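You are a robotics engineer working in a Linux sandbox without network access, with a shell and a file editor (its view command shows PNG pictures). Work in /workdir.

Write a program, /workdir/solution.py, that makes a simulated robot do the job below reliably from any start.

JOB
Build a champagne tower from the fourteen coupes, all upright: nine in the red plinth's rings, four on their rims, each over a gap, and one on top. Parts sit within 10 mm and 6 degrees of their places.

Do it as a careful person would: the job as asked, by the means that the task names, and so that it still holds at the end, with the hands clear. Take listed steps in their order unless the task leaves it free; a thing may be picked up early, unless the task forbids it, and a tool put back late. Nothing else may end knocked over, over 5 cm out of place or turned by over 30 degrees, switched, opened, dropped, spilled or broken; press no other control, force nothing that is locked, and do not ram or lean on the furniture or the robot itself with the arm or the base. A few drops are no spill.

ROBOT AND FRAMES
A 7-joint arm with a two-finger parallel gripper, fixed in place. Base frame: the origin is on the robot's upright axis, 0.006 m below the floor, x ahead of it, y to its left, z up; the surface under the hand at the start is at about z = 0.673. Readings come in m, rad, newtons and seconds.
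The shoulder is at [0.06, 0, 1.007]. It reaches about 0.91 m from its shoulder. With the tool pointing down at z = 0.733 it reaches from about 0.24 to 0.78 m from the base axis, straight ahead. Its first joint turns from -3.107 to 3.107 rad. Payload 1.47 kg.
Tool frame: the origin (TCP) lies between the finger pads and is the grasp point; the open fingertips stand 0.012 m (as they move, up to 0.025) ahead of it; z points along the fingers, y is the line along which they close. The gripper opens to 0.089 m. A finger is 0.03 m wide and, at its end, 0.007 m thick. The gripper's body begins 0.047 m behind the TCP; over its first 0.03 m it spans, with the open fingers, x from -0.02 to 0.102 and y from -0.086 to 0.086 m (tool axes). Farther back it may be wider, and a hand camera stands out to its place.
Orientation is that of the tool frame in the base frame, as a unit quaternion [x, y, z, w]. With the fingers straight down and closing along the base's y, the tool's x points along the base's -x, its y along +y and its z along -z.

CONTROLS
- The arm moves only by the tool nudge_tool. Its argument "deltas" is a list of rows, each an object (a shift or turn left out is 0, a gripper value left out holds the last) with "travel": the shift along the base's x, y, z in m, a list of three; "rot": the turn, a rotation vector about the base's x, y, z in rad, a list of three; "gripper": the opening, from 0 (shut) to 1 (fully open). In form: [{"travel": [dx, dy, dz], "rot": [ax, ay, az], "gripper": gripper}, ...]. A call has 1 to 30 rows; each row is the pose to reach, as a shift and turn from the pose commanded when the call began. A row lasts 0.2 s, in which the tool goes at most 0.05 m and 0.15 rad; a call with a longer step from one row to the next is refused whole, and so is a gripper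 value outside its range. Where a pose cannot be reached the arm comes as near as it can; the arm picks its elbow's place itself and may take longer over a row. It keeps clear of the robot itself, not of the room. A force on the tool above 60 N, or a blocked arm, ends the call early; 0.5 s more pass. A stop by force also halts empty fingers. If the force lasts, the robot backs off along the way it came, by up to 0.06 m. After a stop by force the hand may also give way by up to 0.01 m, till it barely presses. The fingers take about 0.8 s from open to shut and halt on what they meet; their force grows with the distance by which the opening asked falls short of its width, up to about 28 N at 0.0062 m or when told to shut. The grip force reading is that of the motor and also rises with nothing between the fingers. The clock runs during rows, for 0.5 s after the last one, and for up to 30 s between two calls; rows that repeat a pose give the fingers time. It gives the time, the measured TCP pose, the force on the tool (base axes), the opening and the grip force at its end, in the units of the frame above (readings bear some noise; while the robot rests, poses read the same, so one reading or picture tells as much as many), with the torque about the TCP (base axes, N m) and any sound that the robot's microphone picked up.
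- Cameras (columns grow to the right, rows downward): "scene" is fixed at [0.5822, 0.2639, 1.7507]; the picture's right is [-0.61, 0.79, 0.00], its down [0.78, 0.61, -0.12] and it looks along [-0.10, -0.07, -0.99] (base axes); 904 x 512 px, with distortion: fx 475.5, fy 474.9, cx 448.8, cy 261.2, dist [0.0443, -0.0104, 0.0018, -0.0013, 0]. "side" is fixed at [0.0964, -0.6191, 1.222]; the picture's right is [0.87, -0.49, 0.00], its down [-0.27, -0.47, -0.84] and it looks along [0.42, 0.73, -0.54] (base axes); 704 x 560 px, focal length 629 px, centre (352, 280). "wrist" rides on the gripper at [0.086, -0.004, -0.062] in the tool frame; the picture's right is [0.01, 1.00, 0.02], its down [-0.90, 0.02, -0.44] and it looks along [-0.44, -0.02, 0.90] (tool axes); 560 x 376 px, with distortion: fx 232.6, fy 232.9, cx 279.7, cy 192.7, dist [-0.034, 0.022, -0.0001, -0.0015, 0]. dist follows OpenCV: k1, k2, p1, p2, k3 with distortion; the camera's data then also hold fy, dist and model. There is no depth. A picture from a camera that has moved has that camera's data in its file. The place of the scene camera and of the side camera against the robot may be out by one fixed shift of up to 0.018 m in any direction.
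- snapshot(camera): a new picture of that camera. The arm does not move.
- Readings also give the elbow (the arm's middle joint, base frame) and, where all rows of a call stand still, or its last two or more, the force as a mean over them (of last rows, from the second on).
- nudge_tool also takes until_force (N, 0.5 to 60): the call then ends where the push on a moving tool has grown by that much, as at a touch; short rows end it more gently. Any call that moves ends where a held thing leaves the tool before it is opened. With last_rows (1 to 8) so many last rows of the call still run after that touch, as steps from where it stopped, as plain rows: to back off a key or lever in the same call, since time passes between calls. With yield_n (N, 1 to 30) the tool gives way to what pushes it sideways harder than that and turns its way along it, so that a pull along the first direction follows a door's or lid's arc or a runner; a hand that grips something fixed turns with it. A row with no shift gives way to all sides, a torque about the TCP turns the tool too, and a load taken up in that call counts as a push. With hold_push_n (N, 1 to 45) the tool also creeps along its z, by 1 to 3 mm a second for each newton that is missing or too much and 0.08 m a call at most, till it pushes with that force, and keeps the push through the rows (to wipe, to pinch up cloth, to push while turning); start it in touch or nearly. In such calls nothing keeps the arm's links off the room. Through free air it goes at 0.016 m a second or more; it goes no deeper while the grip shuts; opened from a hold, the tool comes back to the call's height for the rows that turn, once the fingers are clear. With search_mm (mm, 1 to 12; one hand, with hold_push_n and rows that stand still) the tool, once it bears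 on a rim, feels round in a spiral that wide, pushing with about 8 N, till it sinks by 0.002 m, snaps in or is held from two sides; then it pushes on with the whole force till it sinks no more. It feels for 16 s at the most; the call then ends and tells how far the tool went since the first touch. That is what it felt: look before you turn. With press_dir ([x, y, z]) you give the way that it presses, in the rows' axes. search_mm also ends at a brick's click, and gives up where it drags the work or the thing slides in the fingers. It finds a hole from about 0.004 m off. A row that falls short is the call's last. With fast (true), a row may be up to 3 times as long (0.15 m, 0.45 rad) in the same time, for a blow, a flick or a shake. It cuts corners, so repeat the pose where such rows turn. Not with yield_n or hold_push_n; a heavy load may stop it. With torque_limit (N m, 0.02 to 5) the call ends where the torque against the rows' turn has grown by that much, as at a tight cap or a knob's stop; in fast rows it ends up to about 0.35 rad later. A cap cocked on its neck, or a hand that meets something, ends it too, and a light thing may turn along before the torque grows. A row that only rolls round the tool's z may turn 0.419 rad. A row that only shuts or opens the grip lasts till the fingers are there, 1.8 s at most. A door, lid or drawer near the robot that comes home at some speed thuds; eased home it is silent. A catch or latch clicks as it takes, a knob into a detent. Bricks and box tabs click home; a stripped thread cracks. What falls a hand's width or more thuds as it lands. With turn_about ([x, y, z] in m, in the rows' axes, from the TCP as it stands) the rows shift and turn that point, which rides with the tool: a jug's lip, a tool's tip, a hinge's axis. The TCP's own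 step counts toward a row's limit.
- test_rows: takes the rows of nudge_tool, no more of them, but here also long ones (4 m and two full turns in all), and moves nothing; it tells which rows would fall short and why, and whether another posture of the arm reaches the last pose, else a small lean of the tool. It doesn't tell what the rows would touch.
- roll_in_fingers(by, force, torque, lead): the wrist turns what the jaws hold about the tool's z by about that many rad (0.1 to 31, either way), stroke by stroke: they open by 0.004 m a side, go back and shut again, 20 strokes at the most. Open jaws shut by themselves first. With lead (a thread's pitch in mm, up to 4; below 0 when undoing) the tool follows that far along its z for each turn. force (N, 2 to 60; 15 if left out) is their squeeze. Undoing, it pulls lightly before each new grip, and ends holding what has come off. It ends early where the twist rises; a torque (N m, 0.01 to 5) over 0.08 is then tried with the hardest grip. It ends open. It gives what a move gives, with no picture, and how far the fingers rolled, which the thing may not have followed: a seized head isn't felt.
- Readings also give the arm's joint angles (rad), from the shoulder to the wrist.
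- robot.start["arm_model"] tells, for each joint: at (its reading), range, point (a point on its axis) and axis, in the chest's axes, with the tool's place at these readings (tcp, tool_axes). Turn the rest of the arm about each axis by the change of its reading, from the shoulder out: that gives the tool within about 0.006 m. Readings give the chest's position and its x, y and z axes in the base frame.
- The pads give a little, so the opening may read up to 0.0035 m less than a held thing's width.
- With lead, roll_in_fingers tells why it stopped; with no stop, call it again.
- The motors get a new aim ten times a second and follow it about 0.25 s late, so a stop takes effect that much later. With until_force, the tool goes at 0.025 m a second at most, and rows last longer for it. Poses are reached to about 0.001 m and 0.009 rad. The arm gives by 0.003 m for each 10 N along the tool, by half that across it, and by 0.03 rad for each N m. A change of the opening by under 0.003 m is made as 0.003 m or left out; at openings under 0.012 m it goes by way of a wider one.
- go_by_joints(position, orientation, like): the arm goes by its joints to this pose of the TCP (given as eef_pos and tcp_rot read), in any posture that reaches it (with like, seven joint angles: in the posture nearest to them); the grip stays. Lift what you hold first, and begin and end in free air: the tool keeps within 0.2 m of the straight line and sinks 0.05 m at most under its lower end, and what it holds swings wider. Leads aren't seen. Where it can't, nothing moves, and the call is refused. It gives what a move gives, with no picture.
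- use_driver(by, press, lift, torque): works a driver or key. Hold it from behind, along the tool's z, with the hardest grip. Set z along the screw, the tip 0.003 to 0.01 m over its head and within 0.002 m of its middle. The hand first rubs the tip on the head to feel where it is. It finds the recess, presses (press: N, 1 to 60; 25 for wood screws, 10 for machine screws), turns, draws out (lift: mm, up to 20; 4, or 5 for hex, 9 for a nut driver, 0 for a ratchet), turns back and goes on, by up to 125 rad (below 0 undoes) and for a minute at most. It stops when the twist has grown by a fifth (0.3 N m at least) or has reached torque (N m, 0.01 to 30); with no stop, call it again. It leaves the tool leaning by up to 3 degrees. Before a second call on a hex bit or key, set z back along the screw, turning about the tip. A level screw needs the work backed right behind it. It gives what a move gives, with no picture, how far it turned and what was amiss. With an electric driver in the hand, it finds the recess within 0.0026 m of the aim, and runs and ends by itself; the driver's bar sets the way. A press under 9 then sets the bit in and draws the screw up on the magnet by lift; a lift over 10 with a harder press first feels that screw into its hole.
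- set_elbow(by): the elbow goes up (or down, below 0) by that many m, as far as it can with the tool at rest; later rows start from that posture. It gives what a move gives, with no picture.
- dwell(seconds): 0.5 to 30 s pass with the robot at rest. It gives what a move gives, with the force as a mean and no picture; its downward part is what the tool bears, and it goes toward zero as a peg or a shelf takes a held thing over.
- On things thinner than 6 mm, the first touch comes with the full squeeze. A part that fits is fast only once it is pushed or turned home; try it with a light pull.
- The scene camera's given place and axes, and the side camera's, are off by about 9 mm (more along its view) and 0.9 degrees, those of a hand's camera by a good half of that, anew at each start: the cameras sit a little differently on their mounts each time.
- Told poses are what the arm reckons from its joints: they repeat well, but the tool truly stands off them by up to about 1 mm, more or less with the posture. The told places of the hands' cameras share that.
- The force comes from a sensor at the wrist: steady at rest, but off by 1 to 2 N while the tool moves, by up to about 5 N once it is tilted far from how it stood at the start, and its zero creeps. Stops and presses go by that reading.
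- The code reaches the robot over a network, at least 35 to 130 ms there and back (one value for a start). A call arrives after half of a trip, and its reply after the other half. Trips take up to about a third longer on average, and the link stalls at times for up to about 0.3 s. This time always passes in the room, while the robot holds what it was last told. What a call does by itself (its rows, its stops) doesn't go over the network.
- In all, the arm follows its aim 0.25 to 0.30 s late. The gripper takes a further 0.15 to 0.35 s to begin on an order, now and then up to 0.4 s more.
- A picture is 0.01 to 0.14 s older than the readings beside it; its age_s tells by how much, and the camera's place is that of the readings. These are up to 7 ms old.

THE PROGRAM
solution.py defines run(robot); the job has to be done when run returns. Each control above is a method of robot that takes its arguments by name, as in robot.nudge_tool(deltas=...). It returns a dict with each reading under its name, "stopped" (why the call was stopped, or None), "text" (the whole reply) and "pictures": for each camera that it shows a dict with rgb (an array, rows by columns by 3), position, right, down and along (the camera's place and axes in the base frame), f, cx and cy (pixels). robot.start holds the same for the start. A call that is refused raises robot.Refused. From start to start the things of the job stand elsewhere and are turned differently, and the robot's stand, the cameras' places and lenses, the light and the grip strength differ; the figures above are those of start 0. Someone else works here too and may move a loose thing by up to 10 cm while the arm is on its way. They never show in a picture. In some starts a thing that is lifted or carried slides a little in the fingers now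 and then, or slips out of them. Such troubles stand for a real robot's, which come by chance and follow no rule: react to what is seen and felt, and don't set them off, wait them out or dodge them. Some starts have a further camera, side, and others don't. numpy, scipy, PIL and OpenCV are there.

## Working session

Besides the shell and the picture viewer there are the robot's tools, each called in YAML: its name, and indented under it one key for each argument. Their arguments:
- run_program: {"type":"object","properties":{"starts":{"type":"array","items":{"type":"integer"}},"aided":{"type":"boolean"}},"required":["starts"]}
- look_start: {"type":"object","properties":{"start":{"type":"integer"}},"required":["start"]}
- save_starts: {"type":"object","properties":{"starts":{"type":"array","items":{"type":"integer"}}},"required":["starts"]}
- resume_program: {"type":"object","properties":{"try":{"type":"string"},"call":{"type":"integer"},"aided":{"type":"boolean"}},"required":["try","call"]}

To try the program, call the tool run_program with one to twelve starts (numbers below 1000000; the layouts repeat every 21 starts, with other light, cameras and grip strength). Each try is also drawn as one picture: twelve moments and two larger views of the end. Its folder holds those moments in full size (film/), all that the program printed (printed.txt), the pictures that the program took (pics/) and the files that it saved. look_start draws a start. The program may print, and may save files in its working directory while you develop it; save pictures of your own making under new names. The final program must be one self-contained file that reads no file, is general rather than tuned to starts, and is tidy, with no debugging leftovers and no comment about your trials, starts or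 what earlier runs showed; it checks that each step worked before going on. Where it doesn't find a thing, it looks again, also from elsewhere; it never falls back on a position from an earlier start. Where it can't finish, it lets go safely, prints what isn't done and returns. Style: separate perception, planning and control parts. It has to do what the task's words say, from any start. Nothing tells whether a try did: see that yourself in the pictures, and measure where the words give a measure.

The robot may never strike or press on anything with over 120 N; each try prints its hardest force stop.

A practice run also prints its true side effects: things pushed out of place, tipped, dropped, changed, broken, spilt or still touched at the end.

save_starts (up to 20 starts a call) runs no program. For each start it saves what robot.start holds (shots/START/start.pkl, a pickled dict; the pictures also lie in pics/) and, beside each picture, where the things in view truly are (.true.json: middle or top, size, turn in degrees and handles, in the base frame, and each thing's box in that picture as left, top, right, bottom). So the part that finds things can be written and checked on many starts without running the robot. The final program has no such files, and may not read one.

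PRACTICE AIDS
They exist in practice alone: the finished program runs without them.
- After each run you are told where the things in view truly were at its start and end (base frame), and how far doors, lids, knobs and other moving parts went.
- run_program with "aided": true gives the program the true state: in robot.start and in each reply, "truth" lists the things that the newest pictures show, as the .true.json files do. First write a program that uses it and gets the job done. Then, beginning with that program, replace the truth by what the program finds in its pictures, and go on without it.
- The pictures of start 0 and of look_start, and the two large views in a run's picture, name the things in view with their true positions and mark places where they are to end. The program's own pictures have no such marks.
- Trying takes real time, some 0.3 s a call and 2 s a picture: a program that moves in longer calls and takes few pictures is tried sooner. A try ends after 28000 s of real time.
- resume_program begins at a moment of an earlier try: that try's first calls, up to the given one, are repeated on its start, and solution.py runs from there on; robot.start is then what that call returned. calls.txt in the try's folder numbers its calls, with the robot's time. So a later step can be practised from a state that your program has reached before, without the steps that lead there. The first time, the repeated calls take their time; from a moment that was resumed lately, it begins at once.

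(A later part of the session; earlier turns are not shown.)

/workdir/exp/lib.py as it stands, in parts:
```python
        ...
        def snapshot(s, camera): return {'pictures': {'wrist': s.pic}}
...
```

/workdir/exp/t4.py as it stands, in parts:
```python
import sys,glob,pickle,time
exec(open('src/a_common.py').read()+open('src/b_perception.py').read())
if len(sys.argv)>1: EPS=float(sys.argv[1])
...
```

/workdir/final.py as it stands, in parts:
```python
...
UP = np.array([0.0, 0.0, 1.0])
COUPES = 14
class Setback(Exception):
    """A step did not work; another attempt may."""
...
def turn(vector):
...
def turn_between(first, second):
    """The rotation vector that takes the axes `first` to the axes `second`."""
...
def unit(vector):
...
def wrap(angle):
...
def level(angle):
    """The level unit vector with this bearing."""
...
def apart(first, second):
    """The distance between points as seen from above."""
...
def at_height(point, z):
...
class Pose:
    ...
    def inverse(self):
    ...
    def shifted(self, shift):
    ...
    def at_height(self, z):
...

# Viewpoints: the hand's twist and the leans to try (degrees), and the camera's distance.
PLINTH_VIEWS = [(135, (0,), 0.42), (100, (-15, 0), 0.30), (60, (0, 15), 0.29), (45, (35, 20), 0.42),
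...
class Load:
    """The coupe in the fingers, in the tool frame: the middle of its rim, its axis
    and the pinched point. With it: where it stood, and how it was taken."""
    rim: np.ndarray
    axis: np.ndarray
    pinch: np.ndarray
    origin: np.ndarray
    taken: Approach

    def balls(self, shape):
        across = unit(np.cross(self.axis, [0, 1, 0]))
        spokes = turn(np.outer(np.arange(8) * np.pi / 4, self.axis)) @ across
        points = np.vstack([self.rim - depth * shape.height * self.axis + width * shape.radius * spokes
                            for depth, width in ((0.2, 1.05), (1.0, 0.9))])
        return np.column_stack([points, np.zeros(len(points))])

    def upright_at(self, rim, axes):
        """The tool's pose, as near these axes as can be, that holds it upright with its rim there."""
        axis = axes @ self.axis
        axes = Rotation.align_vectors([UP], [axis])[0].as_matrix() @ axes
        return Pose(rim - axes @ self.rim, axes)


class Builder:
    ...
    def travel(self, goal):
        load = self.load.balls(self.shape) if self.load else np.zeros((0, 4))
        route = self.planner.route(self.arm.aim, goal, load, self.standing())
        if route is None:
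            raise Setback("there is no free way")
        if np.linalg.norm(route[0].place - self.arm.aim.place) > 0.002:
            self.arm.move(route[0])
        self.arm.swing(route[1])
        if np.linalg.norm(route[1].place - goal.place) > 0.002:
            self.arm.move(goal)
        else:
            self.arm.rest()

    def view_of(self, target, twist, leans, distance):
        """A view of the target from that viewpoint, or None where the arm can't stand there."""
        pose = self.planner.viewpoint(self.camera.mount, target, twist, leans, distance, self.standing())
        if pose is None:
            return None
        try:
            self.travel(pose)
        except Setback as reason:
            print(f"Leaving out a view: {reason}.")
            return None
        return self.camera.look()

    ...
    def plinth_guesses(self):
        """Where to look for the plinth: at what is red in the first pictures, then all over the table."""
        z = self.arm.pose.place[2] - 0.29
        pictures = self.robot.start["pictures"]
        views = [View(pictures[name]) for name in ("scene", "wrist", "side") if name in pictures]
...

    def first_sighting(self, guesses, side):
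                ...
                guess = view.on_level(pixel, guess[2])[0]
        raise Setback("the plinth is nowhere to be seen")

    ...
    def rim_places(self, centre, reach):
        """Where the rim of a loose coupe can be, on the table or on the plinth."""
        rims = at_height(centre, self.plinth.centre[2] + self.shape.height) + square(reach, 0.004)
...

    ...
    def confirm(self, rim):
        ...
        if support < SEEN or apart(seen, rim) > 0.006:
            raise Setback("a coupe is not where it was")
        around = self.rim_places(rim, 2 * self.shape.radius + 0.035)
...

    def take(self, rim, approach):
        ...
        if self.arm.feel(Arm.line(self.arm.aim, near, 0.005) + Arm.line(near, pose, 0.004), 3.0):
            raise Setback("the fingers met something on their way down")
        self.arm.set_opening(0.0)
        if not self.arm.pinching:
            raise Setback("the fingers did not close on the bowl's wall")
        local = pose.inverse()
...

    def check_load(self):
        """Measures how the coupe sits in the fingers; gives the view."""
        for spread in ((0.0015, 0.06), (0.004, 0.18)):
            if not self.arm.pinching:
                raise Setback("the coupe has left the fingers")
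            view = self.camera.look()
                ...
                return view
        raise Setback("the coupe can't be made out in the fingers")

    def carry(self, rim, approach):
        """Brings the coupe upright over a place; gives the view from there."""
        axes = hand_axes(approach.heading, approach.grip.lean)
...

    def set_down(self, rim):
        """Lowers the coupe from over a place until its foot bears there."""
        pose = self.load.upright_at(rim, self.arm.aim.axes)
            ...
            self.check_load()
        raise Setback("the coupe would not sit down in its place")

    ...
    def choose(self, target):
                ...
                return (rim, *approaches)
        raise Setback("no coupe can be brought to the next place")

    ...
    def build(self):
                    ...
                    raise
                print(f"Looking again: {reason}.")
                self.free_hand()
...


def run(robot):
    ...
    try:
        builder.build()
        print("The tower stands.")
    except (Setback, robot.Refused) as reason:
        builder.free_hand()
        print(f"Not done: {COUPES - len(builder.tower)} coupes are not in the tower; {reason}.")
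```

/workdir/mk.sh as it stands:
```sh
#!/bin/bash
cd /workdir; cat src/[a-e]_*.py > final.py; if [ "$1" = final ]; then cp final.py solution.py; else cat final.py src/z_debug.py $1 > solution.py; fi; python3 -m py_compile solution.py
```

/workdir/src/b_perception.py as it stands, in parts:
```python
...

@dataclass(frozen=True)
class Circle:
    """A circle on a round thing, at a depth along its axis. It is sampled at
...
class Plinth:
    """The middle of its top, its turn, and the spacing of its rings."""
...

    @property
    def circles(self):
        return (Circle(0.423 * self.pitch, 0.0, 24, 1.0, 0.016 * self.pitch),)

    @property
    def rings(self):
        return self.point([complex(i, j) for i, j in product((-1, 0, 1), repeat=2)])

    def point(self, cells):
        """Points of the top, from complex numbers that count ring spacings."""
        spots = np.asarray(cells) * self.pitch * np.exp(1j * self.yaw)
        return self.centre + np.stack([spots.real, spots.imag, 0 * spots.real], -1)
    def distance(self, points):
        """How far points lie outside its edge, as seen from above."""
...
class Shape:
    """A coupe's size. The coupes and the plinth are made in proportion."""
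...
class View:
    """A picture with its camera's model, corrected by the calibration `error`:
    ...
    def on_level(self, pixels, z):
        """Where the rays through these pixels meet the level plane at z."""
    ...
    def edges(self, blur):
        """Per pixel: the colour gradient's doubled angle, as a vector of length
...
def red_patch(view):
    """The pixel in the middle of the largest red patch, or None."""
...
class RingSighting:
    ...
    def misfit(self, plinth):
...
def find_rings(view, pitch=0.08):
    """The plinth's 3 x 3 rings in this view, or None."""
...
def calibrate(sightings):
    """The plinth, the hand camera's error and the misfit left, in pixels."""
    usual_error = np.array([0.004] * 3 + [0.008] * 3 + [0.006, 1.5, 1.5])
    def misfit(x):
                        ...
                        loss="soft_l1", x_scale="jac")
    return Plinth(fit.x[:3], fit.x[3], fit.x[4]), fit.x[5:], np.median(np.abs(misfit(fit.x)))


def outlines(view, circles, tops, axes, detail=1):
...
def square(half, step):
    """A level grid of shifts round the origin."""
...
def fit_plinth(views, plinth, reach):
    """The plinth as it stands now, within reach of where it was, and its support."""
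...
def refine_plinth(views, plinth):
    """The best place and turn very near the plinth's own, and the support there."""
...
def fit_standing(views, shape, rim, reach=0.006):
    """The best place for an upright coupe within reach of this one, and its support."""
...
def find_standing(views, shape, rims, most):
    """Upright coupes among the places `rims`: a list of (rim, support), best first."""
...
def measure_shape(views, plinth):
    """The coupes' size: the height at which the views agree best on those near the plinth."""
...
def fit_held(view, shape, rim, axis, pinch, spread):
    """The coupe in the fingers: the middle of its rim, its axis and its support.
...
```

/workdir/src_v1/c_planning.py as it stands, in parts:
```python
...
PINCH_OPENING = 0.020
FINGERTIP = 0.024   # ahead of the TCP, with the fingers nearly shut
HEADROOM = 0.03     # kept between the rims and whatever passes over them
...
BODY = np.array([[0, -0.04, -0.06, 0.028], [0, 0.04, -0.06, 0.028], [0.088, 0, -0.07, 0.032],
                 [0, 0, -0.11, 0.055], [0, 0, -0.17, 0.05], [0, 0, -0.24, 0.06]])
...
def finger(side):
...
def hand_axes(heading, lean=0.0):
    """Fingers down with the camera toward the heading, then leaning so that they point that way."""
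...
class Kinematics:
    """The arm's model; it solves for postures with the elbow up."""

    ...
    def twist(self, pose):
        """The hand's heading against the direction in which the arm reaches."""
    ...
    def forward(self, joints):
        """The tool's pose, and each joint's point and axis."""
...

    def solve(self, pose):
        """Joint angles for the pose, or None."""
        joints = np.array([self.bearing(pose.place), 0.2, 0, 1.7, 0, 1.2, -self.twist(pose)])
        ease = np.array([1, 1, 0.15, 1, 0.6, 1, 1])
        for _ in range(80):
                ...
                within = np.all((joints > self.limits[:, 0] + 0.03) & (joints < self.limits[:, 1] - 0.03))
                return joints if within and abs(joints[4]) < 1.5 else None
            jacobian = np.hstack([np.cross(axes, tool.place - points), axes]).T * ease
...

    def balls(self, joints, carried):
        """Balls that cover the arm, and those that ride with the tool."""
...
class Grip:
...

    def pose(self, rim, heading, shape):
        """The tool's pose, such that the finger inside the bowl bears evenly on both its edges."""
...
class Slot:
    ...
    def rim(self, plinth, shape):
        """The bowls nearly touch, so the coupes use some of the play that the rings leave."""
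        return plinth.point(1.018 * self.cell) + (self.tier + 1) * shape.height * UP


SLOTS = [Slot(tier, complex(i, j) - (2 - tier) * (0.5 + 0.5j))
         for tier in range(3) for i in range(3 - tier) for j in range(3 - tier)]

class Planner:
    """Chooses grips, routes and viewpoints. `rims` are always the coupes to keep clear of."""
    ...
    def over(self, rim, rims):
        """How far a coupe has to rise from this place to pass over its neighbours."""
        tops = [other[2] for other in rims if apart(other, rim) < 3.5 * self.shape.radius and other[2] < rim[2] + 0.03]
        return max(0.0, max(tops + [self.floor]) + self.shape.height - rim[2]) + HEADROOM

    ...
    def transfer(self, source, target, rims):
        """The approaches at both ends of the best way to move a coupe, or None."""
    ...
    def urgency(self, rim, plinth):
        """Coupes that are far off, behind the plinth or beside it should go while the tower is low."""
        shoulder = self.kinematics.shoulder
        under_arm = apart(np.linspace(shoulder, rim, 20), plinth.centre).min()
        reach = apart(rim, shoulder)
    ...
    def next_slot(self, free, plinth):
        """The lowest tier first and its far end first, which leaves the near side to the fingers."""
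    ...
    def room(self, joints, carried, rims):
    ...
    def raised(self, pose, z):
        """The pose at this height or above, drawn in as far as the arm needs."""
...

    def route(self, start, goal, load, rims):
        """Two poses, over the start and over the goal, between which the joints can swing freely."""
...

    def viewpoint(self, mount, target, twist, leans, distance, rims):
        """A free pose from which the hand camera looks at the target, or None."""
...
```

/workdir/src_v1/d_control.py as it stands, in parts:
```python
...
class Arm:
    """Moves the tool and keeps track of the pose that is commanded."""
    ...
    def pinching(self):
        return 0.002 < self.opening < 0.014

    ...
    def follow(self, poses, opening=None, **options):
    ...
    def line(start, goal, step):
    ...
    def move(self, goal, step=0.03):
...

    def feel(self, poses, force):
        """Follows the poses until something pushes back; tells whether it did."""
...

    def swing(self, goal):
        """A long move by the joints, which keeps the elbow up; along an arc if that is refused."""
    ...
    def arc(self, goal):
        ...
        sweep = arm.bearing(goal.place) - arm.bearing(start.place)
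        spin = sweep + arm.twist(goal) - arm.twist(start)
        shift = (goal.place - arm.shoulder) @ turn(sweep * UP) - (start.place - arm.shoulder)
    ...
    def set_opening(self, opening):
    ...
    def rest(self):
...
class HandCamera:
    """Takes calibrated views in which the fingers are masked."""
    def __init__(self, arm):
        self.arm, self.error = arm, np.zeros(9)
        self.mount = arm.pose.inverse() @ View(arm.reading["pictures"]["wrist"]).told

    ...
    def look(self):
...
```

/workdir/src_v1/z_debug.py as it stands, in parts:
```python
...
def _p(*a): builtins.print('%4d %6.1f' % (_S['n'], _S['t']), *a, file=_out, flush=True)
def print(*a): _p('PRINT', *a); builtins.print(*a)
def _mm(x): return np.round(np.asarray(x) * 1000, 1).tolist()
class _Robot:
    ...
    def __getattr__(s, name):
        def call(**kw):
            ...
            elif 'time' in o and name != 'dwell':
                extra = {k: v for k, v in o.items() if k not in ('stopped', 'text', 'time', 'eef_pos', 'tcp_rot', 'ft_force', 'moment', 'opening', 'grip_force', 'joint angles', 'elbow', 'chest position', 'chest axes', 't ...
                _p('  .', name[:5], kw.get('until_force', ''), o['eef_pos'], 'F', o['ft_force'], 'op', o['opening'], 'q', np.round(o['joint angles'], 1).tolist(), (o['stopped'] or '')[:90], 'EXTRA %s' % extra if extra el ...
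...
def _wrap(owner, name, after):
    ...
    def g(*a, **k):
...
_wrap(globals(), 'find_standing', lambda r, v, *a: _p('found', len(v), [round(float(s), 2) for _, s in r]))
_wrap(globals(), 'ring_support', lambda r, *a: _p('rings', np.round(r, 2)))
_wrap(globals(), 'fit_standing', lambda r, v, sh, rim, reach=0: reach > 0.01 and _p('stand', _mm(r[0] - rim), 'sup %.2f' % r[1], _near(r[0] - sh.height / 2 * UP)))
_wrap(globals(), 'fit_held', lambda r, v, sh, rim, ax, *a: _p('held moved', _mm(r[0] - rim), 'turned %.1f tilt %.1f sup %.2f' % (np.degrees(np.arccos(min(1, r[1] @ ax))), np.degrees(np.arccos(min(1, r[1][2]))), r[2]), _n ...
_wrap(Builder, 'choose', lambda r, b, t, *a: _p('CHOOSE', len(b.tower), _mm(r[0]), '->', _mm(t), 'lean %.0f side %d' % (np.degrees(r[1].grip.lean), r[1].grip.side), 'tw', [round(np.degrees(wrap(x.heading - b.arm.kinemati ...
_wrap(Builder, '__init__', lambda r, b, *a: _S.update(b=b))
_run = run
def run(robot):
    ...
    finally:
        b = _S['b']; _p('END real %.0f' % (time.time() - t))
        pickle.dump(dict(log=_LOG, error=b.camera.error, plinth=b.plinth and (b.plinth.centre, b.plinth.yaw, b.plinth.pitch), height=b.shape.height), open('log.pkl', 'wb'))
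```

```bash
cd /workdir && python3 - <<'E'
p='src/b_perception.py'; s=open(p).read()
s=s.replace("Circle(0.423 * self.pitch, 0.0, 24, 1.0, 0.016 * self.pitch)","Circle(0.414 * self.pitch, 0.0, 24, 1.0, 0.018 * self.pitch)")
s=s.replace('''    @property
    def plinth_height(self):''','''    @property
    def flare(self):
        """The angle by which the top of the bowl's wall leans outward."""
        return 0.165 * self.radius / self.height

    @property
    def plinth_height(self):''')
open(p,'w').write(s)

p='src/c_planning.py'; s=open(p).read()
a=s.index('    def pose(self, rim, heading, shape):'); b=s.index('@dataclass(frozen=True)\nclass Approach')
s=s[:a]+'''    def depth(self, shape):
        """How far the fingers reach under the rim: as far as the wall is straight."""
        return shape.height * np.interp(self.lean, (0, 0.26, 0.52), (0.175, 0.205, 0.22))

    def pose(self, rim, heading, shape):
        """The tool's pose, such that the pads lie along the wall and the inner one bears on both its edges."""
        axes, slope, depth = hand_axes(heading, self.lean), np.tan(self.lean), self.depth(shape)
        behind, ahead = depth * slope, min(depth / max(slope, 1e-6), 0.03 * np.cos(self.lean))
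        bulge = (behind + ahead) ** 2 / (8 * shape.radius)
        inward = self.side * axes[:, 1]
        corner = -depth * UP - level(heading) * (ahead - behind) / 2
        wall = Pose(rim - inward * (shape.radius + 0.0003 - bulge / 2), turn(shape.flare * np.cross(inward, UP)))
        return wall @ Pose(corner - axes @ [-0.015, 0, FINGERTIP], axes)


'''+s[b:]
s=s.replace('''    def solve(self, pose):
        """Joint angles for the pose, or None."""
        joints = np.array([self.bearing(pose.place), 0.2, 0, 1.7, 0, 1.2, -self.twist(pose)])
''','''    def solve(self, pose, near=None):
        """Joint angles for the pose, or None; near these angles, or else with the elbow up."""
        joints = np.array([self.bearing(pose.place), 0.2, 0, 1.7, 0, 1.2, -self.twist(pose)] if near is None else near)
''')
s=s.replace('''                return joints if within and abs(joints[4]) < 1.5 else None''','''                return joints if near is not None or (within and abs(joints[4]) < 1.5) else None''')
s=s.replace('''    """The arm's model; it solves for postures with the elbow up."""''','''    """The arm's model."""''')
a=s.index('    def route('); b=s.index('    def viewpoint(')
s=s[:a]+'''    def route(self, joints, start, goal, load, rims):
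        """Two poses, over the start and over the goal, between which the joints can swing freely."""
        carried, arm = np.vstack([BODY, finger(1), finger(-1), load]), self.kinematics
        last = arm.solve(goal)
        if last is None:
            return None
        least = min(0.025, self.room(joints, carried, rims), self.room(last, carried, rims)) - 0.005
        for z in min(start.place[2], goal.place[2]) + np.arange(0, 0.5, 0.02):
            tops = self.raised(start, z), self.raised(goal, z)
            corners = [joints, arm.solve(tops[0], joints), arm.solve(tops[1]), last]
            if any(corner is None for corner in corners):
                continue
            path = np.vstack([np.linspace(a, b, int(np.abs(b - a).max() / 0.04) + 2)
                              for a, b in zip(corners, corners[1:])])
            if all(self.room(posture, carried, rims) > least for posture in path):
                return tops
        return None

'''+s[b:]
s=s.replace('''        """Coupes that are far off, behind the plinth or beside it should go while the tower is low."""
        shoulder = self.kinematics.shoulder
''','''        """Coupes that stand askew on the plinth go first, the highest before the others.
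        Those that are far off, behind the plinth or beside it should go while the tower is low."""
        if plinth.distance(rim) < 0:
            return 10 + rim[2]
        shoulder = self.kinematics.shoulder
''')
s=s.replace('''        return plinth.point(1.018 * self.cell) + (self.tier + 1) * shape.height * UP
''','''        return plinth.point(1.018 * self.cell) + (self.tier + 1) * shape.height * UP

    def bears(self, other):
        return other.tier == self.tier + 1 and abs(other.cell - self.cell) < 1
''')
open(p,'w').write(s)

p='src/d_control.py'; s=open(p).read()
s=s.replace('''    @property
    def opening(self):''','''    @property
    def joints(self):
        return np.array(self.reading["joint angles"])

    @property
    def side(self):
        """The way that the hand is twisted, 1 or -1."""
        return 1 if self.joints[-1] < 0 else -1

    @property
    def opening(self):''')
s=s.replace('''        return 0.002 < self.opening < 0.014''','''        return 0.002 < self.opening < 0.016 and self.reading["grip_force"] > 5''')
s=s.replace('''        spin = sweep + arm.twist(goal) - arm.twist(start)''','''        spin = sweep + arm.twist(goal) - wrap(arm.twist(start) - self.side) - self.side''')
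open(p,'w').write(s)
E
cat > src/e_task.py <<'E'
# ---------------------------------------------------------------------- task

SEEN = 0.25                         # the least edge support at which a thing counts as seen
IN_PLACE = (0.0035, 0.005, 0.005)   # how far off its slot a coupe may stand, by tier

# Viewpoints: the hand's twist and the leans to try (degrees), and the camera's distance.
PLINTH_VIEWS = [(135, (0,), 0.42), (100, (-15, 0), 0.30), (60, (0, 15), 0.29), (45, (35, 20), 0.42),
                (0, (0, 15), 0.30), (0, (45, 35), 0.34), (-45, (35, 20), 0.30), (-70, (0, 15), 0.44),
                (-100, (-15, 0), 0.40), (-135, (0,), 0.29), (-120, (-10, 0, 15), 0.5), (-80, (-10, 0, 15), 0.35),
                (80, (-10, 0, 15), 0.5), (120, (-10, 0, 15), 0.35)]
TOWER_VIEWS = [(twist, (0, 20, 40, 60), 0.3) for twist in (120, 70, 30, -30, -70, -120)]
# Rounds over the table: the distance from the shoulder, and bearings from the plinth's (degrees).
TABLE_ROUNDS = [(0.52, (-45, -20, 20, 45)), (0.68, (-50, -25, 0, 25, 50)), (0.36, (-60, -30, 0, 30, 60))]


@dataclass(frozen=True, eq=False)
class Load:
    """The coupe in the fingers, in the tool frame: the middle of its rim, its axis
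    and the pinched point. With it: where it stood, and how it was taken."""
    rim: np.ndarray
    axis: np.ndarray
    pinch: np.ndarray
    origin: np.ndarray
    taken: Approach

    def balls(self, shape):
        across = unit(np.cross(self.axis, [0, 1, 0]))
        spokes = turn(np.outer(np.arange(8) * np.pi / 4, self.axis)) @ across
        points = np.vstack([self.rim - depth * shape.height * self.axis + width * shape.radius * spokes
                            for depth, width in ((0.2, 1.05), (1.0, 0.9))])
        return np.column_stack([points, np.zeros(len(points))])

    def upright_at(self, rim, axes):
        """The tool's pose, as near these axes as can be, that holds it upright with its rim there."""
        axis = axes @ self.axis
        axes = Rotation.align_vectors([UP], [axis])[0].as_matrix() @ axes
        return Pose(rim - axes @ self.rim, axes)


class Builder:
    def __init__(self, robot):
        self.robot, self.arm = robot, Arm(robot)
        self.camera = HandCamera(self.arm)
        self.plinth, self.shape = None, Shape(0.08, 0.1)
        self.planner = Planner(self.arm.kinematics, self.shape, self.arm.pose.place[2] - 0.1)
        self.loose = []    # rims of the coupes that are still to be used
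        self.tower = {}    # slot -> rim, as last seen
        self.load = None

    # Moving and looking

    def standing(self, but=None):
        return [rim for rim in self.loose + list(self.tower.values()) if rim is not but]

    def travel(self, goal):
        load = self.load.balls(self.shape) if self.load else np.zeros((0, 4))
        route = self.planner.route(self.arm.joints, self.arm.aim, goal, load, self.standing())
        if route is None:
            raise Setback("there is no free way")
        if np.linalg.norm(route[0].place - self.arm.aim.place) > 0.002:
            self.arm.move(route[0])
        self.arm.swing(route[1])
        if np.linalg.norm(route[1].place - goal.place) > 0.002:
            self.arm.move(goal)
        else:
            self.arm.rest()

    def views_of(self, target, viewpoints):
        """Views of the target from those of the viewpoints where the arm can stand."""
        views = []
        for viewpoint in viewpoints:
            pose = self.planner.viewpoint(self.camera.mount, target, *viewpoint, self.standing())
            try:
                if pose:
                    self.travel(pose)
                    views.append(self.camera.look())
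            except Setback as reason:
                print(f"Leaving out a view: {reason}.")
        return views

    def from_this_side(self, viewpoints):
        """The viewpoints, mirrored so that they begin where the hand is twisted now."""
        return [(self.arm.side * twist, leans, distance) for twist, leans, distance in viewpoints]

    # Finding the plinth and the coupes

    def plinth_guesses(self):
        """Where to look for the plinth: at what is red in the first pictures, then all over the table."""
        z = self.robot.start["eef_pos"][2] - 0.29
        pictures = self.robot.start["pictures"]
        views = [View(pictures[name]) for name in ("scene", "wrist", "side") if name in pictures]
        patches = [(view, red_patch(view)) for view in views]
        return ([view.on_level(pixel, z)[0] for view, pixel in patches if pixel is not None]
                + [at_height(self.arm.kinematics.shoulder + 0.48 * level(b), z) for b in (0.4, 1.0, -0.2, -0.8)])

    def first_sighting(self):
        viewpoints = self.from_this_side([(twist, (0, 15, 30), 0.45) for twist in (120, 70)])
        for guess, viewpoint in product(self.plinth_guesses(), viewpoints):
            for _ in range(2):
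                views = self.views_of(guess, [viewpoint])
                pixel = red_patch(views[0]) if views else None
                if pixel is None:
                    break
                sighting = find_rings(views[0])
                if sighting:
                    return sighting
                guess = views[0].on_level(pixel, guess[2])[0]
        raise Setback("the plinth is nowhere to be seen")

    def locate_plinth(self):
        """Finds the plinth and calibrates the camera on its rings; gives the views that agree."""
        sightings = [self.first_sighting()]
        self.plinth = sightings[0].plinth
        for viewpoint in 3 * self.from_this_side(PLINTH_VIEWS):
            sighting = next(map(find_rings, self.views_of(self.plinth.centre, [viewpoint])), None)
            if sighting is None:
                continue
            sightings.append(sighting)
            self.plinth, self.camera.error, misfit = calibrate(sightings)
            if misfit > 0.6:
                print("Looking again: the views of the plinth do not agree.")
                sightings, self.plinth, self.camera.error = [sighting], sighting.plinth, np.zeros(9)
            elif len(sightings) >= 3:
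                self.planner.floor = self.plinth.centre[2] + 0.11
            ranges = [np.linalg.norm(s.view.pose.place - self.plinth.centre) for s in sightings]
            if len(sightings) >= (9 if np.ptp(ranges) > 0.09 else 14):
                break
        if len(sightings) < 4:
            raise Setback("the plinth's rings can't be made out")
        return [sighting.view for sighting in sightings]

    def rim_places(self, centre, reach):
        """Where the rim of a loose coupe can be, on the table or on the plinth."""
        rims = at_height(centre, self.plinth.centre[2] + self.shape.height) + square(reach, 0.004)
        rims = rims[(apart(rims, centre) < reach) & (apart(rims, self.arm.kinematics.shoulder) < 1.0)]
        for rim in self.tower.values():
            rims = rims[(apart(rims, rim) > 1.8 * self.shape.radius) | (rims[:, 2] < rim[2] - 0.03)]
        rims[self.plinth.distance(rims) > 0, 2] -= self.shape.plinth_height
        return rims

    def note(self, slot, rim):
        """Counts a coupe seen at a slot as part of the tower, or as loose if it has to be set right."""
        bearing = any(slot.bears(other) for other in self.tower)
        if bearing or apart(rim, slot.rim(self.plinth, self.shape)) < IN_PLACE[slot.tier]:
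            self.tower[slot] = rim
        else:
            self.loose.append(rim)

    def count(self, views):
        """Replaces all that is known by what the views show; tells whether every coupe is found."""
        plinth, support = fit_plinth(views, self.plinth, 0.16)
        if support > SEEN:
            self.plinth = plinth
        self.tower, self.loose = {}, []
        for slot in reversed(SLOTS):
            place = slot.rim(self.plinth, self.shape)
            rim, support = fit_standing(views, self.shape, place, 0.018)
            if support > SEEN or any(slot.bears(other) for other in self.tower):
                self.note(slot, rim if support > SEEN else place)
        missing = COUPES - len(self.standing()) - bool(self.load)
        places = self.rim_places(self.plinth.centre, 0.85)
        for rim in self.loose:
            places = places[np.linalg.norm(places - rim, axis=1) > 1.8 * self.shape.radius]
        found = [rim for rim, support in find_standing(views, self.shape, places, missing + 4) if support > SEEN]
        self.loose += found
        return len(found) == missing

    def survey(self, views=()):
        """Looks at the tower and over the whole table, from more places while coupes are missing."""
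        arm = self.arm.kinematics
        top = max([rim[2] for rim in self.tower.values()] + [self.planner.floor])
        views = list(views) or self.views_of(at_height(self.plinth.centre, top - 0.05), self.from_this_side(TOWER_VIEWS))
        for radius, bearings in TABLE_ROUNDS:
            for way, bearing in product((self.arm.side, -self.arm.side), bearings):
                target = arm.shoulder + radius * level(arm.bearing(self.plinth.centre) + way * np.radians(bearing))
                views += self.views_of(at_height(target, self.plinth.centre[2]), [(way * 90, (0, 15), 0.43)])
            if self.count(views):
                return

    def explore(self):
        views = self.locate_plinth()
        self.shape = measure_shape(views, self.plinth)
        rims_z = self.plinth.centre[2] - self.shape.plinth_height + self.shape.height
        self.planner = Planner(self.arm.kinematics, self.shape, rims_z)
        self.survey(views)

    # Checking

    def check_around(self, view, rim):
        """No coupe but the known ones may stand near this place."""
        places = self.rim_places(rim, 2 * self.shape.radius + 0.035)
        for known in self.standing():
            places = places[apart(places, known) > 0.015]
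        if any(support > 1.3 * SEEN for _, support in find_standing([view], self.shape, places, 2)):
            raise Setback("another coupe has come to stand in the way")

    def check_plinth(self, view):
        if fit_plinth([view], self.plinth, 0.13)[1] > max(SEEN, refine_plinth([view], self.plinth)[1] + 0.1):
            raise Setback("the plinth is not where it was")

    def check_load(self):
        """Measures how the coupe sits in the fingers; gives the view."""
        for spread in ((0.0015, 0.06), (0.004, 0.18)):
            if not self.arm.pinching:
                raise Setback("the coupe has left the fingers")
            view = self.camera.look()
            tool, load = self.camera.tool(view), self.load
            rim, axis, support = fit_held(view, self.shape, tool.point(load.rim), tool.axes @ load.axis,
                                          tool.point(load.pinch), spread)
            if support > 1.3 * SEEN:
                self.load = replace(load, rim=tool.inverse().point(rim), axis=axis @ tool.axes)
                return view
        raise Setback("the coupe can't be made out in the fingers")

    # Handling one coupe

    def take(self, rim, approach):
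        pose = approach.grip.pose(rim, approach.heading, self.shape)
        depth = approach.grip.depth(self.shape)
        self.arm.set_opening(PINCH_OPENING)
        self.travel(pose.shifted((depth + HEADROOM) * UP))
        view = self.camera.look()
        seen, support = fit_standing([view], self.shape, rim, 0.012)
        if support < SEEN or apart(seen, rim) > 0.006:
            raise Setback("a coupe is not where it was")
        self.check_around(view, rim)
        pose = pose.shifted(seen - rim)
        if self.arm.feel([(pose.shifted((depth + 0.01) * UP), 0.005), (pose, 0.004)], 3.0):
            raise Setback("the fingers met something on their way down")
        self.arm.set_opening(0.0)
        if not self.arm.pinching:
            raise Setback("the fingers did not close on the bowl's wall")
        middle = pose.inverse().point(seen)
        self.load = Load(middle, UP @ pose.axes, middle * [1, 0, 1], seen, approach)
        self.loose = [other for other in self.loose if other is not rim]
        self.arm.move(pose.shifted(0.015 * UP), 0.005)
        self.check_load()
        self.lift()

    def lift(self):
        """Raises the coupe in the fingers clear of its neighbours."""
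        rim = self.arm.aim.point(self.load.rim)
        rise = self.planner.over(rim, self.standing())
        if rise > 0.002:
            self.arm.move(self.arm.aim.shifted(rise * UP), 0.02)

    def carry(self, rim, approach):
        """Brings the coupe upright over a place; gives the view from there."""
        axes = hand_axes(approach.heading, approach.grip.lean)
        self.travel(self.load.upright_at(rim + self.planner.over(rim, self.standing()) * UP, axes))
        return self.check_load()

    def lower(self, rim, stages, force):
        """Brings the coupe straight over a place and down by stages (height over the place, step)
        until it touches; tells whether it did."""
        pose = self.load.upright_at(rim, self.arm.aim.axes)
        way = [(pose.shifted(height * UP), step) for height, step in stages]
        touched = self.arm.feel([(pose.at_height(self.arm.aim.place[2]), 0.003)] + way, force)
        self.check_plinth(self.check_load())
        return touched

    def set_down(self, rim):
        """Lowers the coupe from over a place until its foot bears there."""
        if self.arm.aim.point(self.load.rim)[2] - rim[2] > 0.045 and self.lower(rim, [(0.028, 0.005)], 3.0):
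            raise Setback("the coupe met something on its way down")
        for _ in range(4):
            touched = self.lower(rim, [(0.004, 0.004), (-0.008, 0.001)], 1.8)
            held = self.arm.pose.point(self.load.rim)
            foot = held - self.shape.height * self.arm.pose.axes @ self.load.axis
            if touched and held[2] - rim[2] < 0.004 and apart(foot, rim) < 0.002 and apart(foot, held) < 0.004:
                return
            self.arm.move(self.arm.aim.shifted(0.008 * UP), 0.004)
            self.check_load()
        raise Setback("the coupe would not sit down in its place")

    def let_go(self, rim):
        """Opens a little and slides off the wall, making sure that the coupe stays behind.
        Gives its rim as seen from above."""
        low, across = self.arm.aim, self.arm.aim.axes[:, 1]
        along_wall, depth = unit(UP - across * across[2]), self.load.taken.grip.depth(self.shape)
        self.arm.set_opening(self.arm.opening + 0.0055)
        self.load = None
        self.loose.append(rim)
        for _ in range(4):
            self.arm.move(low.shifted(0.007 * along_wall), 0.002)
            view = self.camera.look()
            stands, hangs = (fit_standing([view], self.shape, rim + rise * UP, 0.009)[1] for rise in (0, 0.007))
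            if stands > max(SEEN, hangs):
                break
            self.arm.feel([(low.shifted(-0.002 * along_wall), 0.002)], 3.0)
        self.arm.move(low.shifted((depth + HEADROOM) * along_wall), 0.008)
        seen, support = fit_standing([self.camera.look()], self.shape, rim, 0.015)
        if support < SEEN:
            raise Setback("the coupe is not seen where it was set down")
        self.loose.pop()
        return seen

    # Building

    def choose(self, target):
        """The most urgent coupe that can be brought to the target, and how to take it."""
        def priority(rim):
            return self.planner.urgency(rim, self.plinth) + 0.05 * (apart(rim, target) < 2 * self.shape.radius)

        for rim in sorted(self.loose, key=priority, reverse=True):
            approaches = self.planner.transfer(rim, target, self.standing(but=rim))
            if approaches:
                return rim, approaches[0]
        raise Setback("no coupe can be brought to the next place")

    def fill(self, slot):
        target = slot.rim(self.plinth, self.shape)
        if not self.load:
            self.take(*self.choose(target))
        approach = self.planner.approach(target, self.load.taken.grip, self.standing(), 0.625)
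        if approach is None:
            raise Setback("the coupe can't be brought to its place in this grip")
        self.check_plinth(self.carry(target, approach))
        self.set_down(target)
        self.note(slot, self.let_go(target))

    def put_back(self):
        origin = self.load.origin
        self.lift()
        self.check_around(self.carry(origin, self.load.taken), origin)
        self.set_down(origin)
        self.loose.append(self.let_go(origin))

    def free_hand(self):
        """Puts a held coupe back where it stood, if it can, and brings the hand clear of the rims."""
        self.arm.rest()
        try:
            if self.load and self.arm.pinching:
                self.put_back()
        except Setback as reason:
            print(f"Putting the coupe back did not work: {reason}.")
        if not self.arm.pinching:
            self.load = None
        self.arm.follow(Arm.line(self.arm.aim, self.planner.raised(self.arm.aim, self.arm.aim.place[2] + 0.06), 0.01))

    def build(self):
        self.explore()
        setbacks = 0
        for _ in range(4 * COUPES):
            free = [slot for slot in SLOTS if slot not in self.tower]
            if not free:
                return
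            try:
                self.fill(self.planner.next_slot(free, self.plinth))
                setbacks = 0
            except Setback as reason:
                setbacks += 1
                if setbacks > 3:
                    raise
                print(f"Looking again: {reason}.")
                self.free_hand()
                self.survey()
        raise Setback("the coupes would not stay in their places")


def run(robot):
    builder = Builder(robot)
    try:
        builder.build()
        print("The tower stands.")
    except (Setback, robot.Refused) as reason:
        print(f"Not done: {COUPES - len(builder.tower)} coupes are not in the tower; {reason}.")
    builder.free_hand()
E
python3 - <<'E'
p='/workdir/src/d_control.py'; s=open(p).read()
a=s.index('    def feel('); b=s.index('    def swing(')
s=s[:a]+'''    def feel(self, stages, force):
        """Goes through the stages (pose, step) until something pushes back; tells whether it did."""
        starts = [self.aim] + [pose for pose, _ in stages]
        poses = [pose for start, stage in zip(starts, stages) for pose in self.line(start, *stage)]
        if not self.follow(poses, until_force=force) and not self.reading["stopped"]:
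            raise Setback("a move ended early (out of reach)")
        return bool(self.reading["stopped"])

'''+s[b:]
open(p,'w').write(s)
p='/workdir/src/c_planning.py'; s=open(p).read()
s=s.replace('''        return max(0.0, max(tops + [self.floor]) + self.shape.height - rim[2]) + HEADROOM''','''        return max(tops + [self.floor]) + self.shape.height + HEADROOM - rim[2]''')
open(p,'w').write(s)
p='/workdir/src/e_task.py'; s=open(p).read()
s=s.replace('''        self.check_plinth(self.check_load())
        return touched''','''        view = self.check_load()
        if rim is not self.load.origin:
            self.check_plinth(view)
        return touched''')
open(p,'w').write(s)
p='/workdir/src/z_debug.py'; s=open(p).read()
s=s.replace('''_wrap(globals(), 'ring_support', lambda r, *a: _p('rings', np.round(r, 2)))''','''def _pl(r, v, p, reach):
    t = [t['centre'][:2] + [t['yaw'] % 90] for t in _S['truth'] or [] if 'plinth' in t['name']]
    _p('plinth', len(v), _mm(r[0].centre - p.centre)[:2], 'sup %.2f here %.2f' % (r[1], refine_plinth(v, p)[1]), _mm(r[0].centre), round(np.degrees(r[0].yaw) % 90, 1), t)
_wrap(globals(), 'fit_plinth', _pl)''')
s=s.replace("reach > 0.01 and _p('stand',","reach > 0.008 and _p('stand', len(v), reach,")
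a=s.index("_wrap(Builder, 'choose'"); b=s.index("_wrap(Builder, '__init__'")
s=s[:a]+'''_wrap(Builder, 'choose', lambda r, b, t, *a: _p('CHOOSE', len(b.tower), _mm(r[0]), '->', _mm(t), 'lean %.0f side %d' % (np.degrees(r[1].grip.lean), r[1].grip.side), 'tw', round(np.degrees(wrap(r[1].heading - b.arm.kinematics.bearing(r[0])))), 'cost %.2f' % r[1].cost))
'''+s[b:]
s=s.replace("height=b.shape.height)","height=b.shape.height, mount=(b.camera.mount.place, b.camera.mount.axes))")
s=s.replace("and 'joints allow' not in k}","and 'joints allow' not in k and 'stopped in' not in k}")
s=s.replace("""_p('END real %.0f' % (time.time() - t))""","""_p('END real %.0f' % (time.time() - t))
        if robot.start.get('truth'):
            tr = robot.snapshot(camera='scene')['truth']; pl = [t for t in tr if 'plinth' in t['name']][0]; cs = [t for t in tr if 'coupe' in t['name']]; H = cs[0]['size'][2]
            P = Plinth(np.array(pl['centre']) + H / 12 * UP, b.plinth.yaw + wrap(4 * (np.radians(pl['yaw']) - b.plinth.yaw)) / 4, 0.303 * pl['size'][0])
            _p('RESULT', len(cs), 'H %.4f/%.4f' % (b.shape.height, H), 'off', [round(1000 * min(np.linalg.norm(P.point(s.cell) + (s.tier + 0.5) * H * UP - t['centre']) for t in cs)) for s in SLOTS], 'tilt', max(t['tilt'] for t in cs))""")
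open(p,'w').write(s)
E
./mk.sh; cat exp/t5.py
```

```text
import sys,time; sys.path.insert(0,'.')
from final import *
from dev import load
for s in range(21):
    d,c,p=load(s); k=Kinematics(d); P=Plinth(np.r_[p['centre'][:2],p['foot_top_z'][1]],np.radians(p['yaw']),0.303*p['size'][0]); sh=Shape(P.pitch,c[0]['size'][2])
    pl=Planner(k,sh,c[0]['foot_top_z'][1]); loose=[np.r_[t['centre'][:2],t['foot_top_z'][1]] for t in c]; tower={}; o=[]; t0=time.time(); cur=None
    while len(tower)<14:
        sl=pl.next_slot([x for x in SLOTS if x not in tower],P); tg=sl.rim(P,sh)
        for n,r in enumerate(sorted(loose,key=lambda r:-pl.urgency(r,P))):
            rims=[x for x in loose if x is not r]+list(tower.values()); a=pl.transfer(r,tg,rims)
            if a: break
        else: o.append('FAIL'); break
        g=a[0].grip.pose(r,a[0].heading,sh); e=a[1].grip.pose(tg,a[1].heading,sh); li=g.inverse(); ld=Load(li.point(r),li.axes@UP,None,None,None)
        ok=(cur is None or pl.route(cur,g.shifted(.046*UP),np.zeros((0,4)),rims+[r])) and pl.route(g.shifted(pl.over(r,rims)*UP),e.shifted(pl.over(tg,rims)*UP),ld.balls(sh),rims); cur=e.shifted(.046*UP)
        o.append('%s%d/%.1f%s'%('*'*n,round(np.degrees(a[0].grip.lean)),a[0].cost+a[1].cost,'' if ok else 'NOROUTE')); loose=[x for x in loose if x is not r]; tower[sl]=tg
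    print(s,' '.join(o),'%.0fs'%(time.time()-t0))
```

```bash
cd /workdir && python3 - <<'E'
p='src/b_perception.py'; s=open(p).read()
s=s.replace('''    """The plinth, the hand camera's error and the misfit left, in pixels."""''','''    """The plinth, the hand camera's error and the misfit left in the worst view, in pixels."""''')
s=s.replace('''    return Plinth(fit.x[:3], fit.x[3], fit.x[4]), fit.x[5:], np.median(np.abs(misfit(fit.x)))''','''    misfit(fit.x)
    plinth = Plinth(fit.x[:3], fit.x[3], fit.x[4])
    return plinth, fit.x[5:], max(np.median(np.abs(s.misfit(plinth))) for s in sightings)''')
open(p,'w').write(s)
p='exp/t5.py'; s=open(p).read()
s=s.replace("pl.route(cur,","pl.route(k.solve(cur),cur,").replace("pl.route(g.shifted(pl.over(r,rims)*UP),","pl.route(k.solve(g.shifted(pl.over(r,rims)*UP)),g.shifted(pl.over(r,rims)*UP),")
open(p,'w').write(s)
E
./mk.sh; python3 exp/t5.py
```

```text
Traceback (most recent call last):
  File "/workdir/exp/t5.py", line 14, in <module>
    ok=(cur is None or pl.route(k.solve(cur),cur,g.shifted(.046*UP),np.zeros((0,4)),rims+[r])) and pl.route(k.solve(g.shifted(pl.over(r,rims)*UP)),g.shifted(pl.over(r,rims)*UP),e.shifted(pl.over(tg,rims)*UP),ld.balls(sh),rims); cur=e.shifted(.046*UP)
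                       ~~~~~~~~^^^^^^^^^^^^^^^^^^^^^^^^^^^^^^^^^^^^^^^^^^^^^^^^^^^^^^^^^^^^^^
  File "/workdir/final.py", line 673, in route
    least = min(0.025, self.room(joints, carried, rims), self.room(last, carried, rims)) - 0.005
                       ~~~~~~~~~^^^^^^^^^^^^^^^^^^^^^^^
  File "/workdir/final.py", line 654, in room
    links, tool = self.kinematics.balls(joints, carried)
                  ~~~~~~~~~~~~~~~~~~~~~^^^^^^^^^^^^^^^^^
  File "/workdir/final.py", line 537, in balls
    tool, points, _ = self.forward(joints)
                      ~~~~~~~~~~~~^^^^^^^^
  File "/workdir/final.py", line 514, in forward
    for turned, point, axis in zip(turn(self.axes * (joints - self.rest)[:, None]), self.points, self.axes):
                                                     ~~~~~~~^~~~~~~~~~~
TypeError: unsupported operand type(s) for -: 'NoneType' and 'float'
```

```bash
cd /workdir && python3 - <<'E'
p='src/c_planning.py'; s=open(p).read()
a=s.index('    def solve(self'); b=s.index('    def balls(self, joints')
s=s[:a]+'''    def solve(self, pose, near=None):
        """Joint angles for the pose, or None: near these angles, or else with the elbow up and the forearm unturned."""
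        joints = np.array([self.bearing(pose.place), 0.2, 0, 1.7, 0, 1.2, -self.twist(pose)] if near is None else near)
        liked, pull = joints, np.array([0, 0, 0.5, 0, 0.3, 0, 0])
        for count in range(80):
            tool, points, axes = self.forward(joints)
            error = np.r_[pose.place - tool.place, turn_between(tool.axes, pose.axes)]
            if np.linalg.norm(error) < 3e-4:
                within = np.all((joints > self.limits[:, 0] + 0.03) & (joints < self.limits[:, 1] - 0.03))
                return joints if near is not None or (within and abs(joints[4]) < 1.9) else None
            jacobian = np.hstack([np.cross(axes, tool.place - points), axes]).T
            step = pull * (liked - joints) * (count < 30)
            damping = (1e-6 + 0.02 * error @ error) * np.eye(6)
            step += jacobian.T @ np.linalg.solve(jacobian @ jacobian.T + damping, error - jacobian @ step)
            joints = joints + step * min(1, 0.25 / np.abs(step).max())
        return None

'''+s[b:]
open(p,'w').write(s)
E
./mk.sh; python3 exp/t5.py
```

```text
0 40/1.0 0/0.4 0/0.1 0/0.3 0/0.0 0/0.0 0/0.0 0/0.0 0/0.0 0/0.0 0/0.0 0/0.0 0/0.0 0/0.0 1s
1 30/0.6 30/0.8 30/1.0 0/0.1 15/0.4 0/0.0 0/0.0 15/0.3 0/0.0 0/0.0 0/0.1 0/0.0 0/0.0 0/0.0 1s
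2 0/0.1 0/0.0 0/0.0 0/0.0 0/0.0 0/0.0 0/0.0 0/0.0 0/0.0 0/0.0 0/0.0 0/0.0 0/0.0 0/0.0 1s
3 40/1.3 50/1.5 40/1.0 0/0.1 0/0.0 0/0.0 0/0.0 0/0.0 0/0.0 0/0.1 0/0.0 0/0.0 0/0.0 0/0.0 1s
4 40/1.5 40/1.2 30/0.8 0/0.6 0/0.2 0/0.0 0/0.0 0/0.0 0/0.0 0/0.0 0/0.0 0/0.0 0/0.0 0/0.0 1s
5 40/1.3 40/1.0 30/0.8 15/0.3 15/0.4 15/0.4 0/0.0 0/0.0 0/0.0 15/0.3 30/0.7 15/0.3 0/0.2 15/0.5 1s
6 0/0.2 0/0.3 0/0.6 0/0.0 0/0.0 0/0.0 0/0.0 0/0.0 0/0.0 0/0.0 0/0.0 0/0.0 0/0.0 0/0.0 1s
7 30/0.9 15/0.5 15/0.4 0/0.0 0/0.0 0/0.0 0/0.2 0/0.2 0/0.0 0/0.0 15/0.4 0/0.0 0/0.0 0/0.2 1s
8 50/2.0 30/0.8 15/0.7 0/0.3 0/0.0 0/0.0 0/0.0 0/0.0 0/0.0 0/0.0 0/0.0 0/0.0 0/0.0 0/0.0 1s
9 30/1.0 40/1.5 0/0.3 0/0.2 0/0.0 0/0.0 0/0.0 0/0.0 0/0.0 0/0.0 0/0.0 0/0.0 0/0.0 0/0.0 1s
10 0/0.1 0/0.0 0/0.2 0/0.0 0/0.0 0/0.0 0/0.0 0/0.0 0/0.0 0/0.0 0/0.0 0/0.0 0/0.0 0/0.0 1s
11 40/1.0 50/1.5 30/0.7 0/0.2 0/0.0 0/0.0 0/0.0 0/0.0 0/0.0 0/0.0 0/0.0 0/0.0 0/0.0 0/0.0 1s
12 30/0.7 15/0.3 30/0.6 0/0.0 0/0.1 0/0.0 0/0.0 0/0.0 0/0.0 0/0.0 0/0.0 0/0.2 0/0.0 0/0.0 1s
13 40/1.1 40/1.1 50/1.2 0/0.3 0/0.0 0/0.3 0/0.0 0/0.0 0/0.0 0/0.0 0/0.0 0/0.0 0/0.0 0/0.0 1s
14 50/1.5 30/0.8 30/1.0 0/0.1 0/0.0 0/0.0 0/0.0 0/0.0 0/0.0 0/0.0 0/0.0 0/0.0 0/0.0 0/0.0 1s
15 30/1.0 30/0.9 0/0.1 0/0.0 0/0.0 0/0.0 0/0.0 0/0.0 0/0.0 0/0.0 0/0.0 0/0.0 0/0.0 0/0.0 1s
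16 30/0.8 30/0.8 0/0.4 0/0.0 0/0.5 0/0.0 0/0.0 0/0.0 0/0.0 0/0.0 0/0.0 0/0.0 0/0.0 0/0.0 1s
17 0/0.2 30/0.8 0/0.1 0/0.3 0/0.6 0/0.0 0/0.0 0/0.0 0/0.1 0/0.0 0/0.0 0/0.0 0/0.0 0/0.0 1s
18 0/0.0 0/0.0 0/0.4 0/0.5 0/0.0 0/0.0 0/0.0 0/0.0 0/0.0 0/0.0 0/0.0 0/0.0 0/0.0 0/0.0 1s
19 50/1.5 40/1.1 15/0.3 0/0.1 0/0.0 15/0.4 0/0.0 0/0.0 0/0.0 0/0.0 0/0.0 0/0.0 0/0.0 0/0.0 1s
20 30/0.8 0/0.0 0/0.0 0/0.3 0/0.0 0/0.0 0/0.0 0/0.0 0/0.0 0/0.0 0/0.0 0/0.0 0/0.0 0/0.0 1s
```

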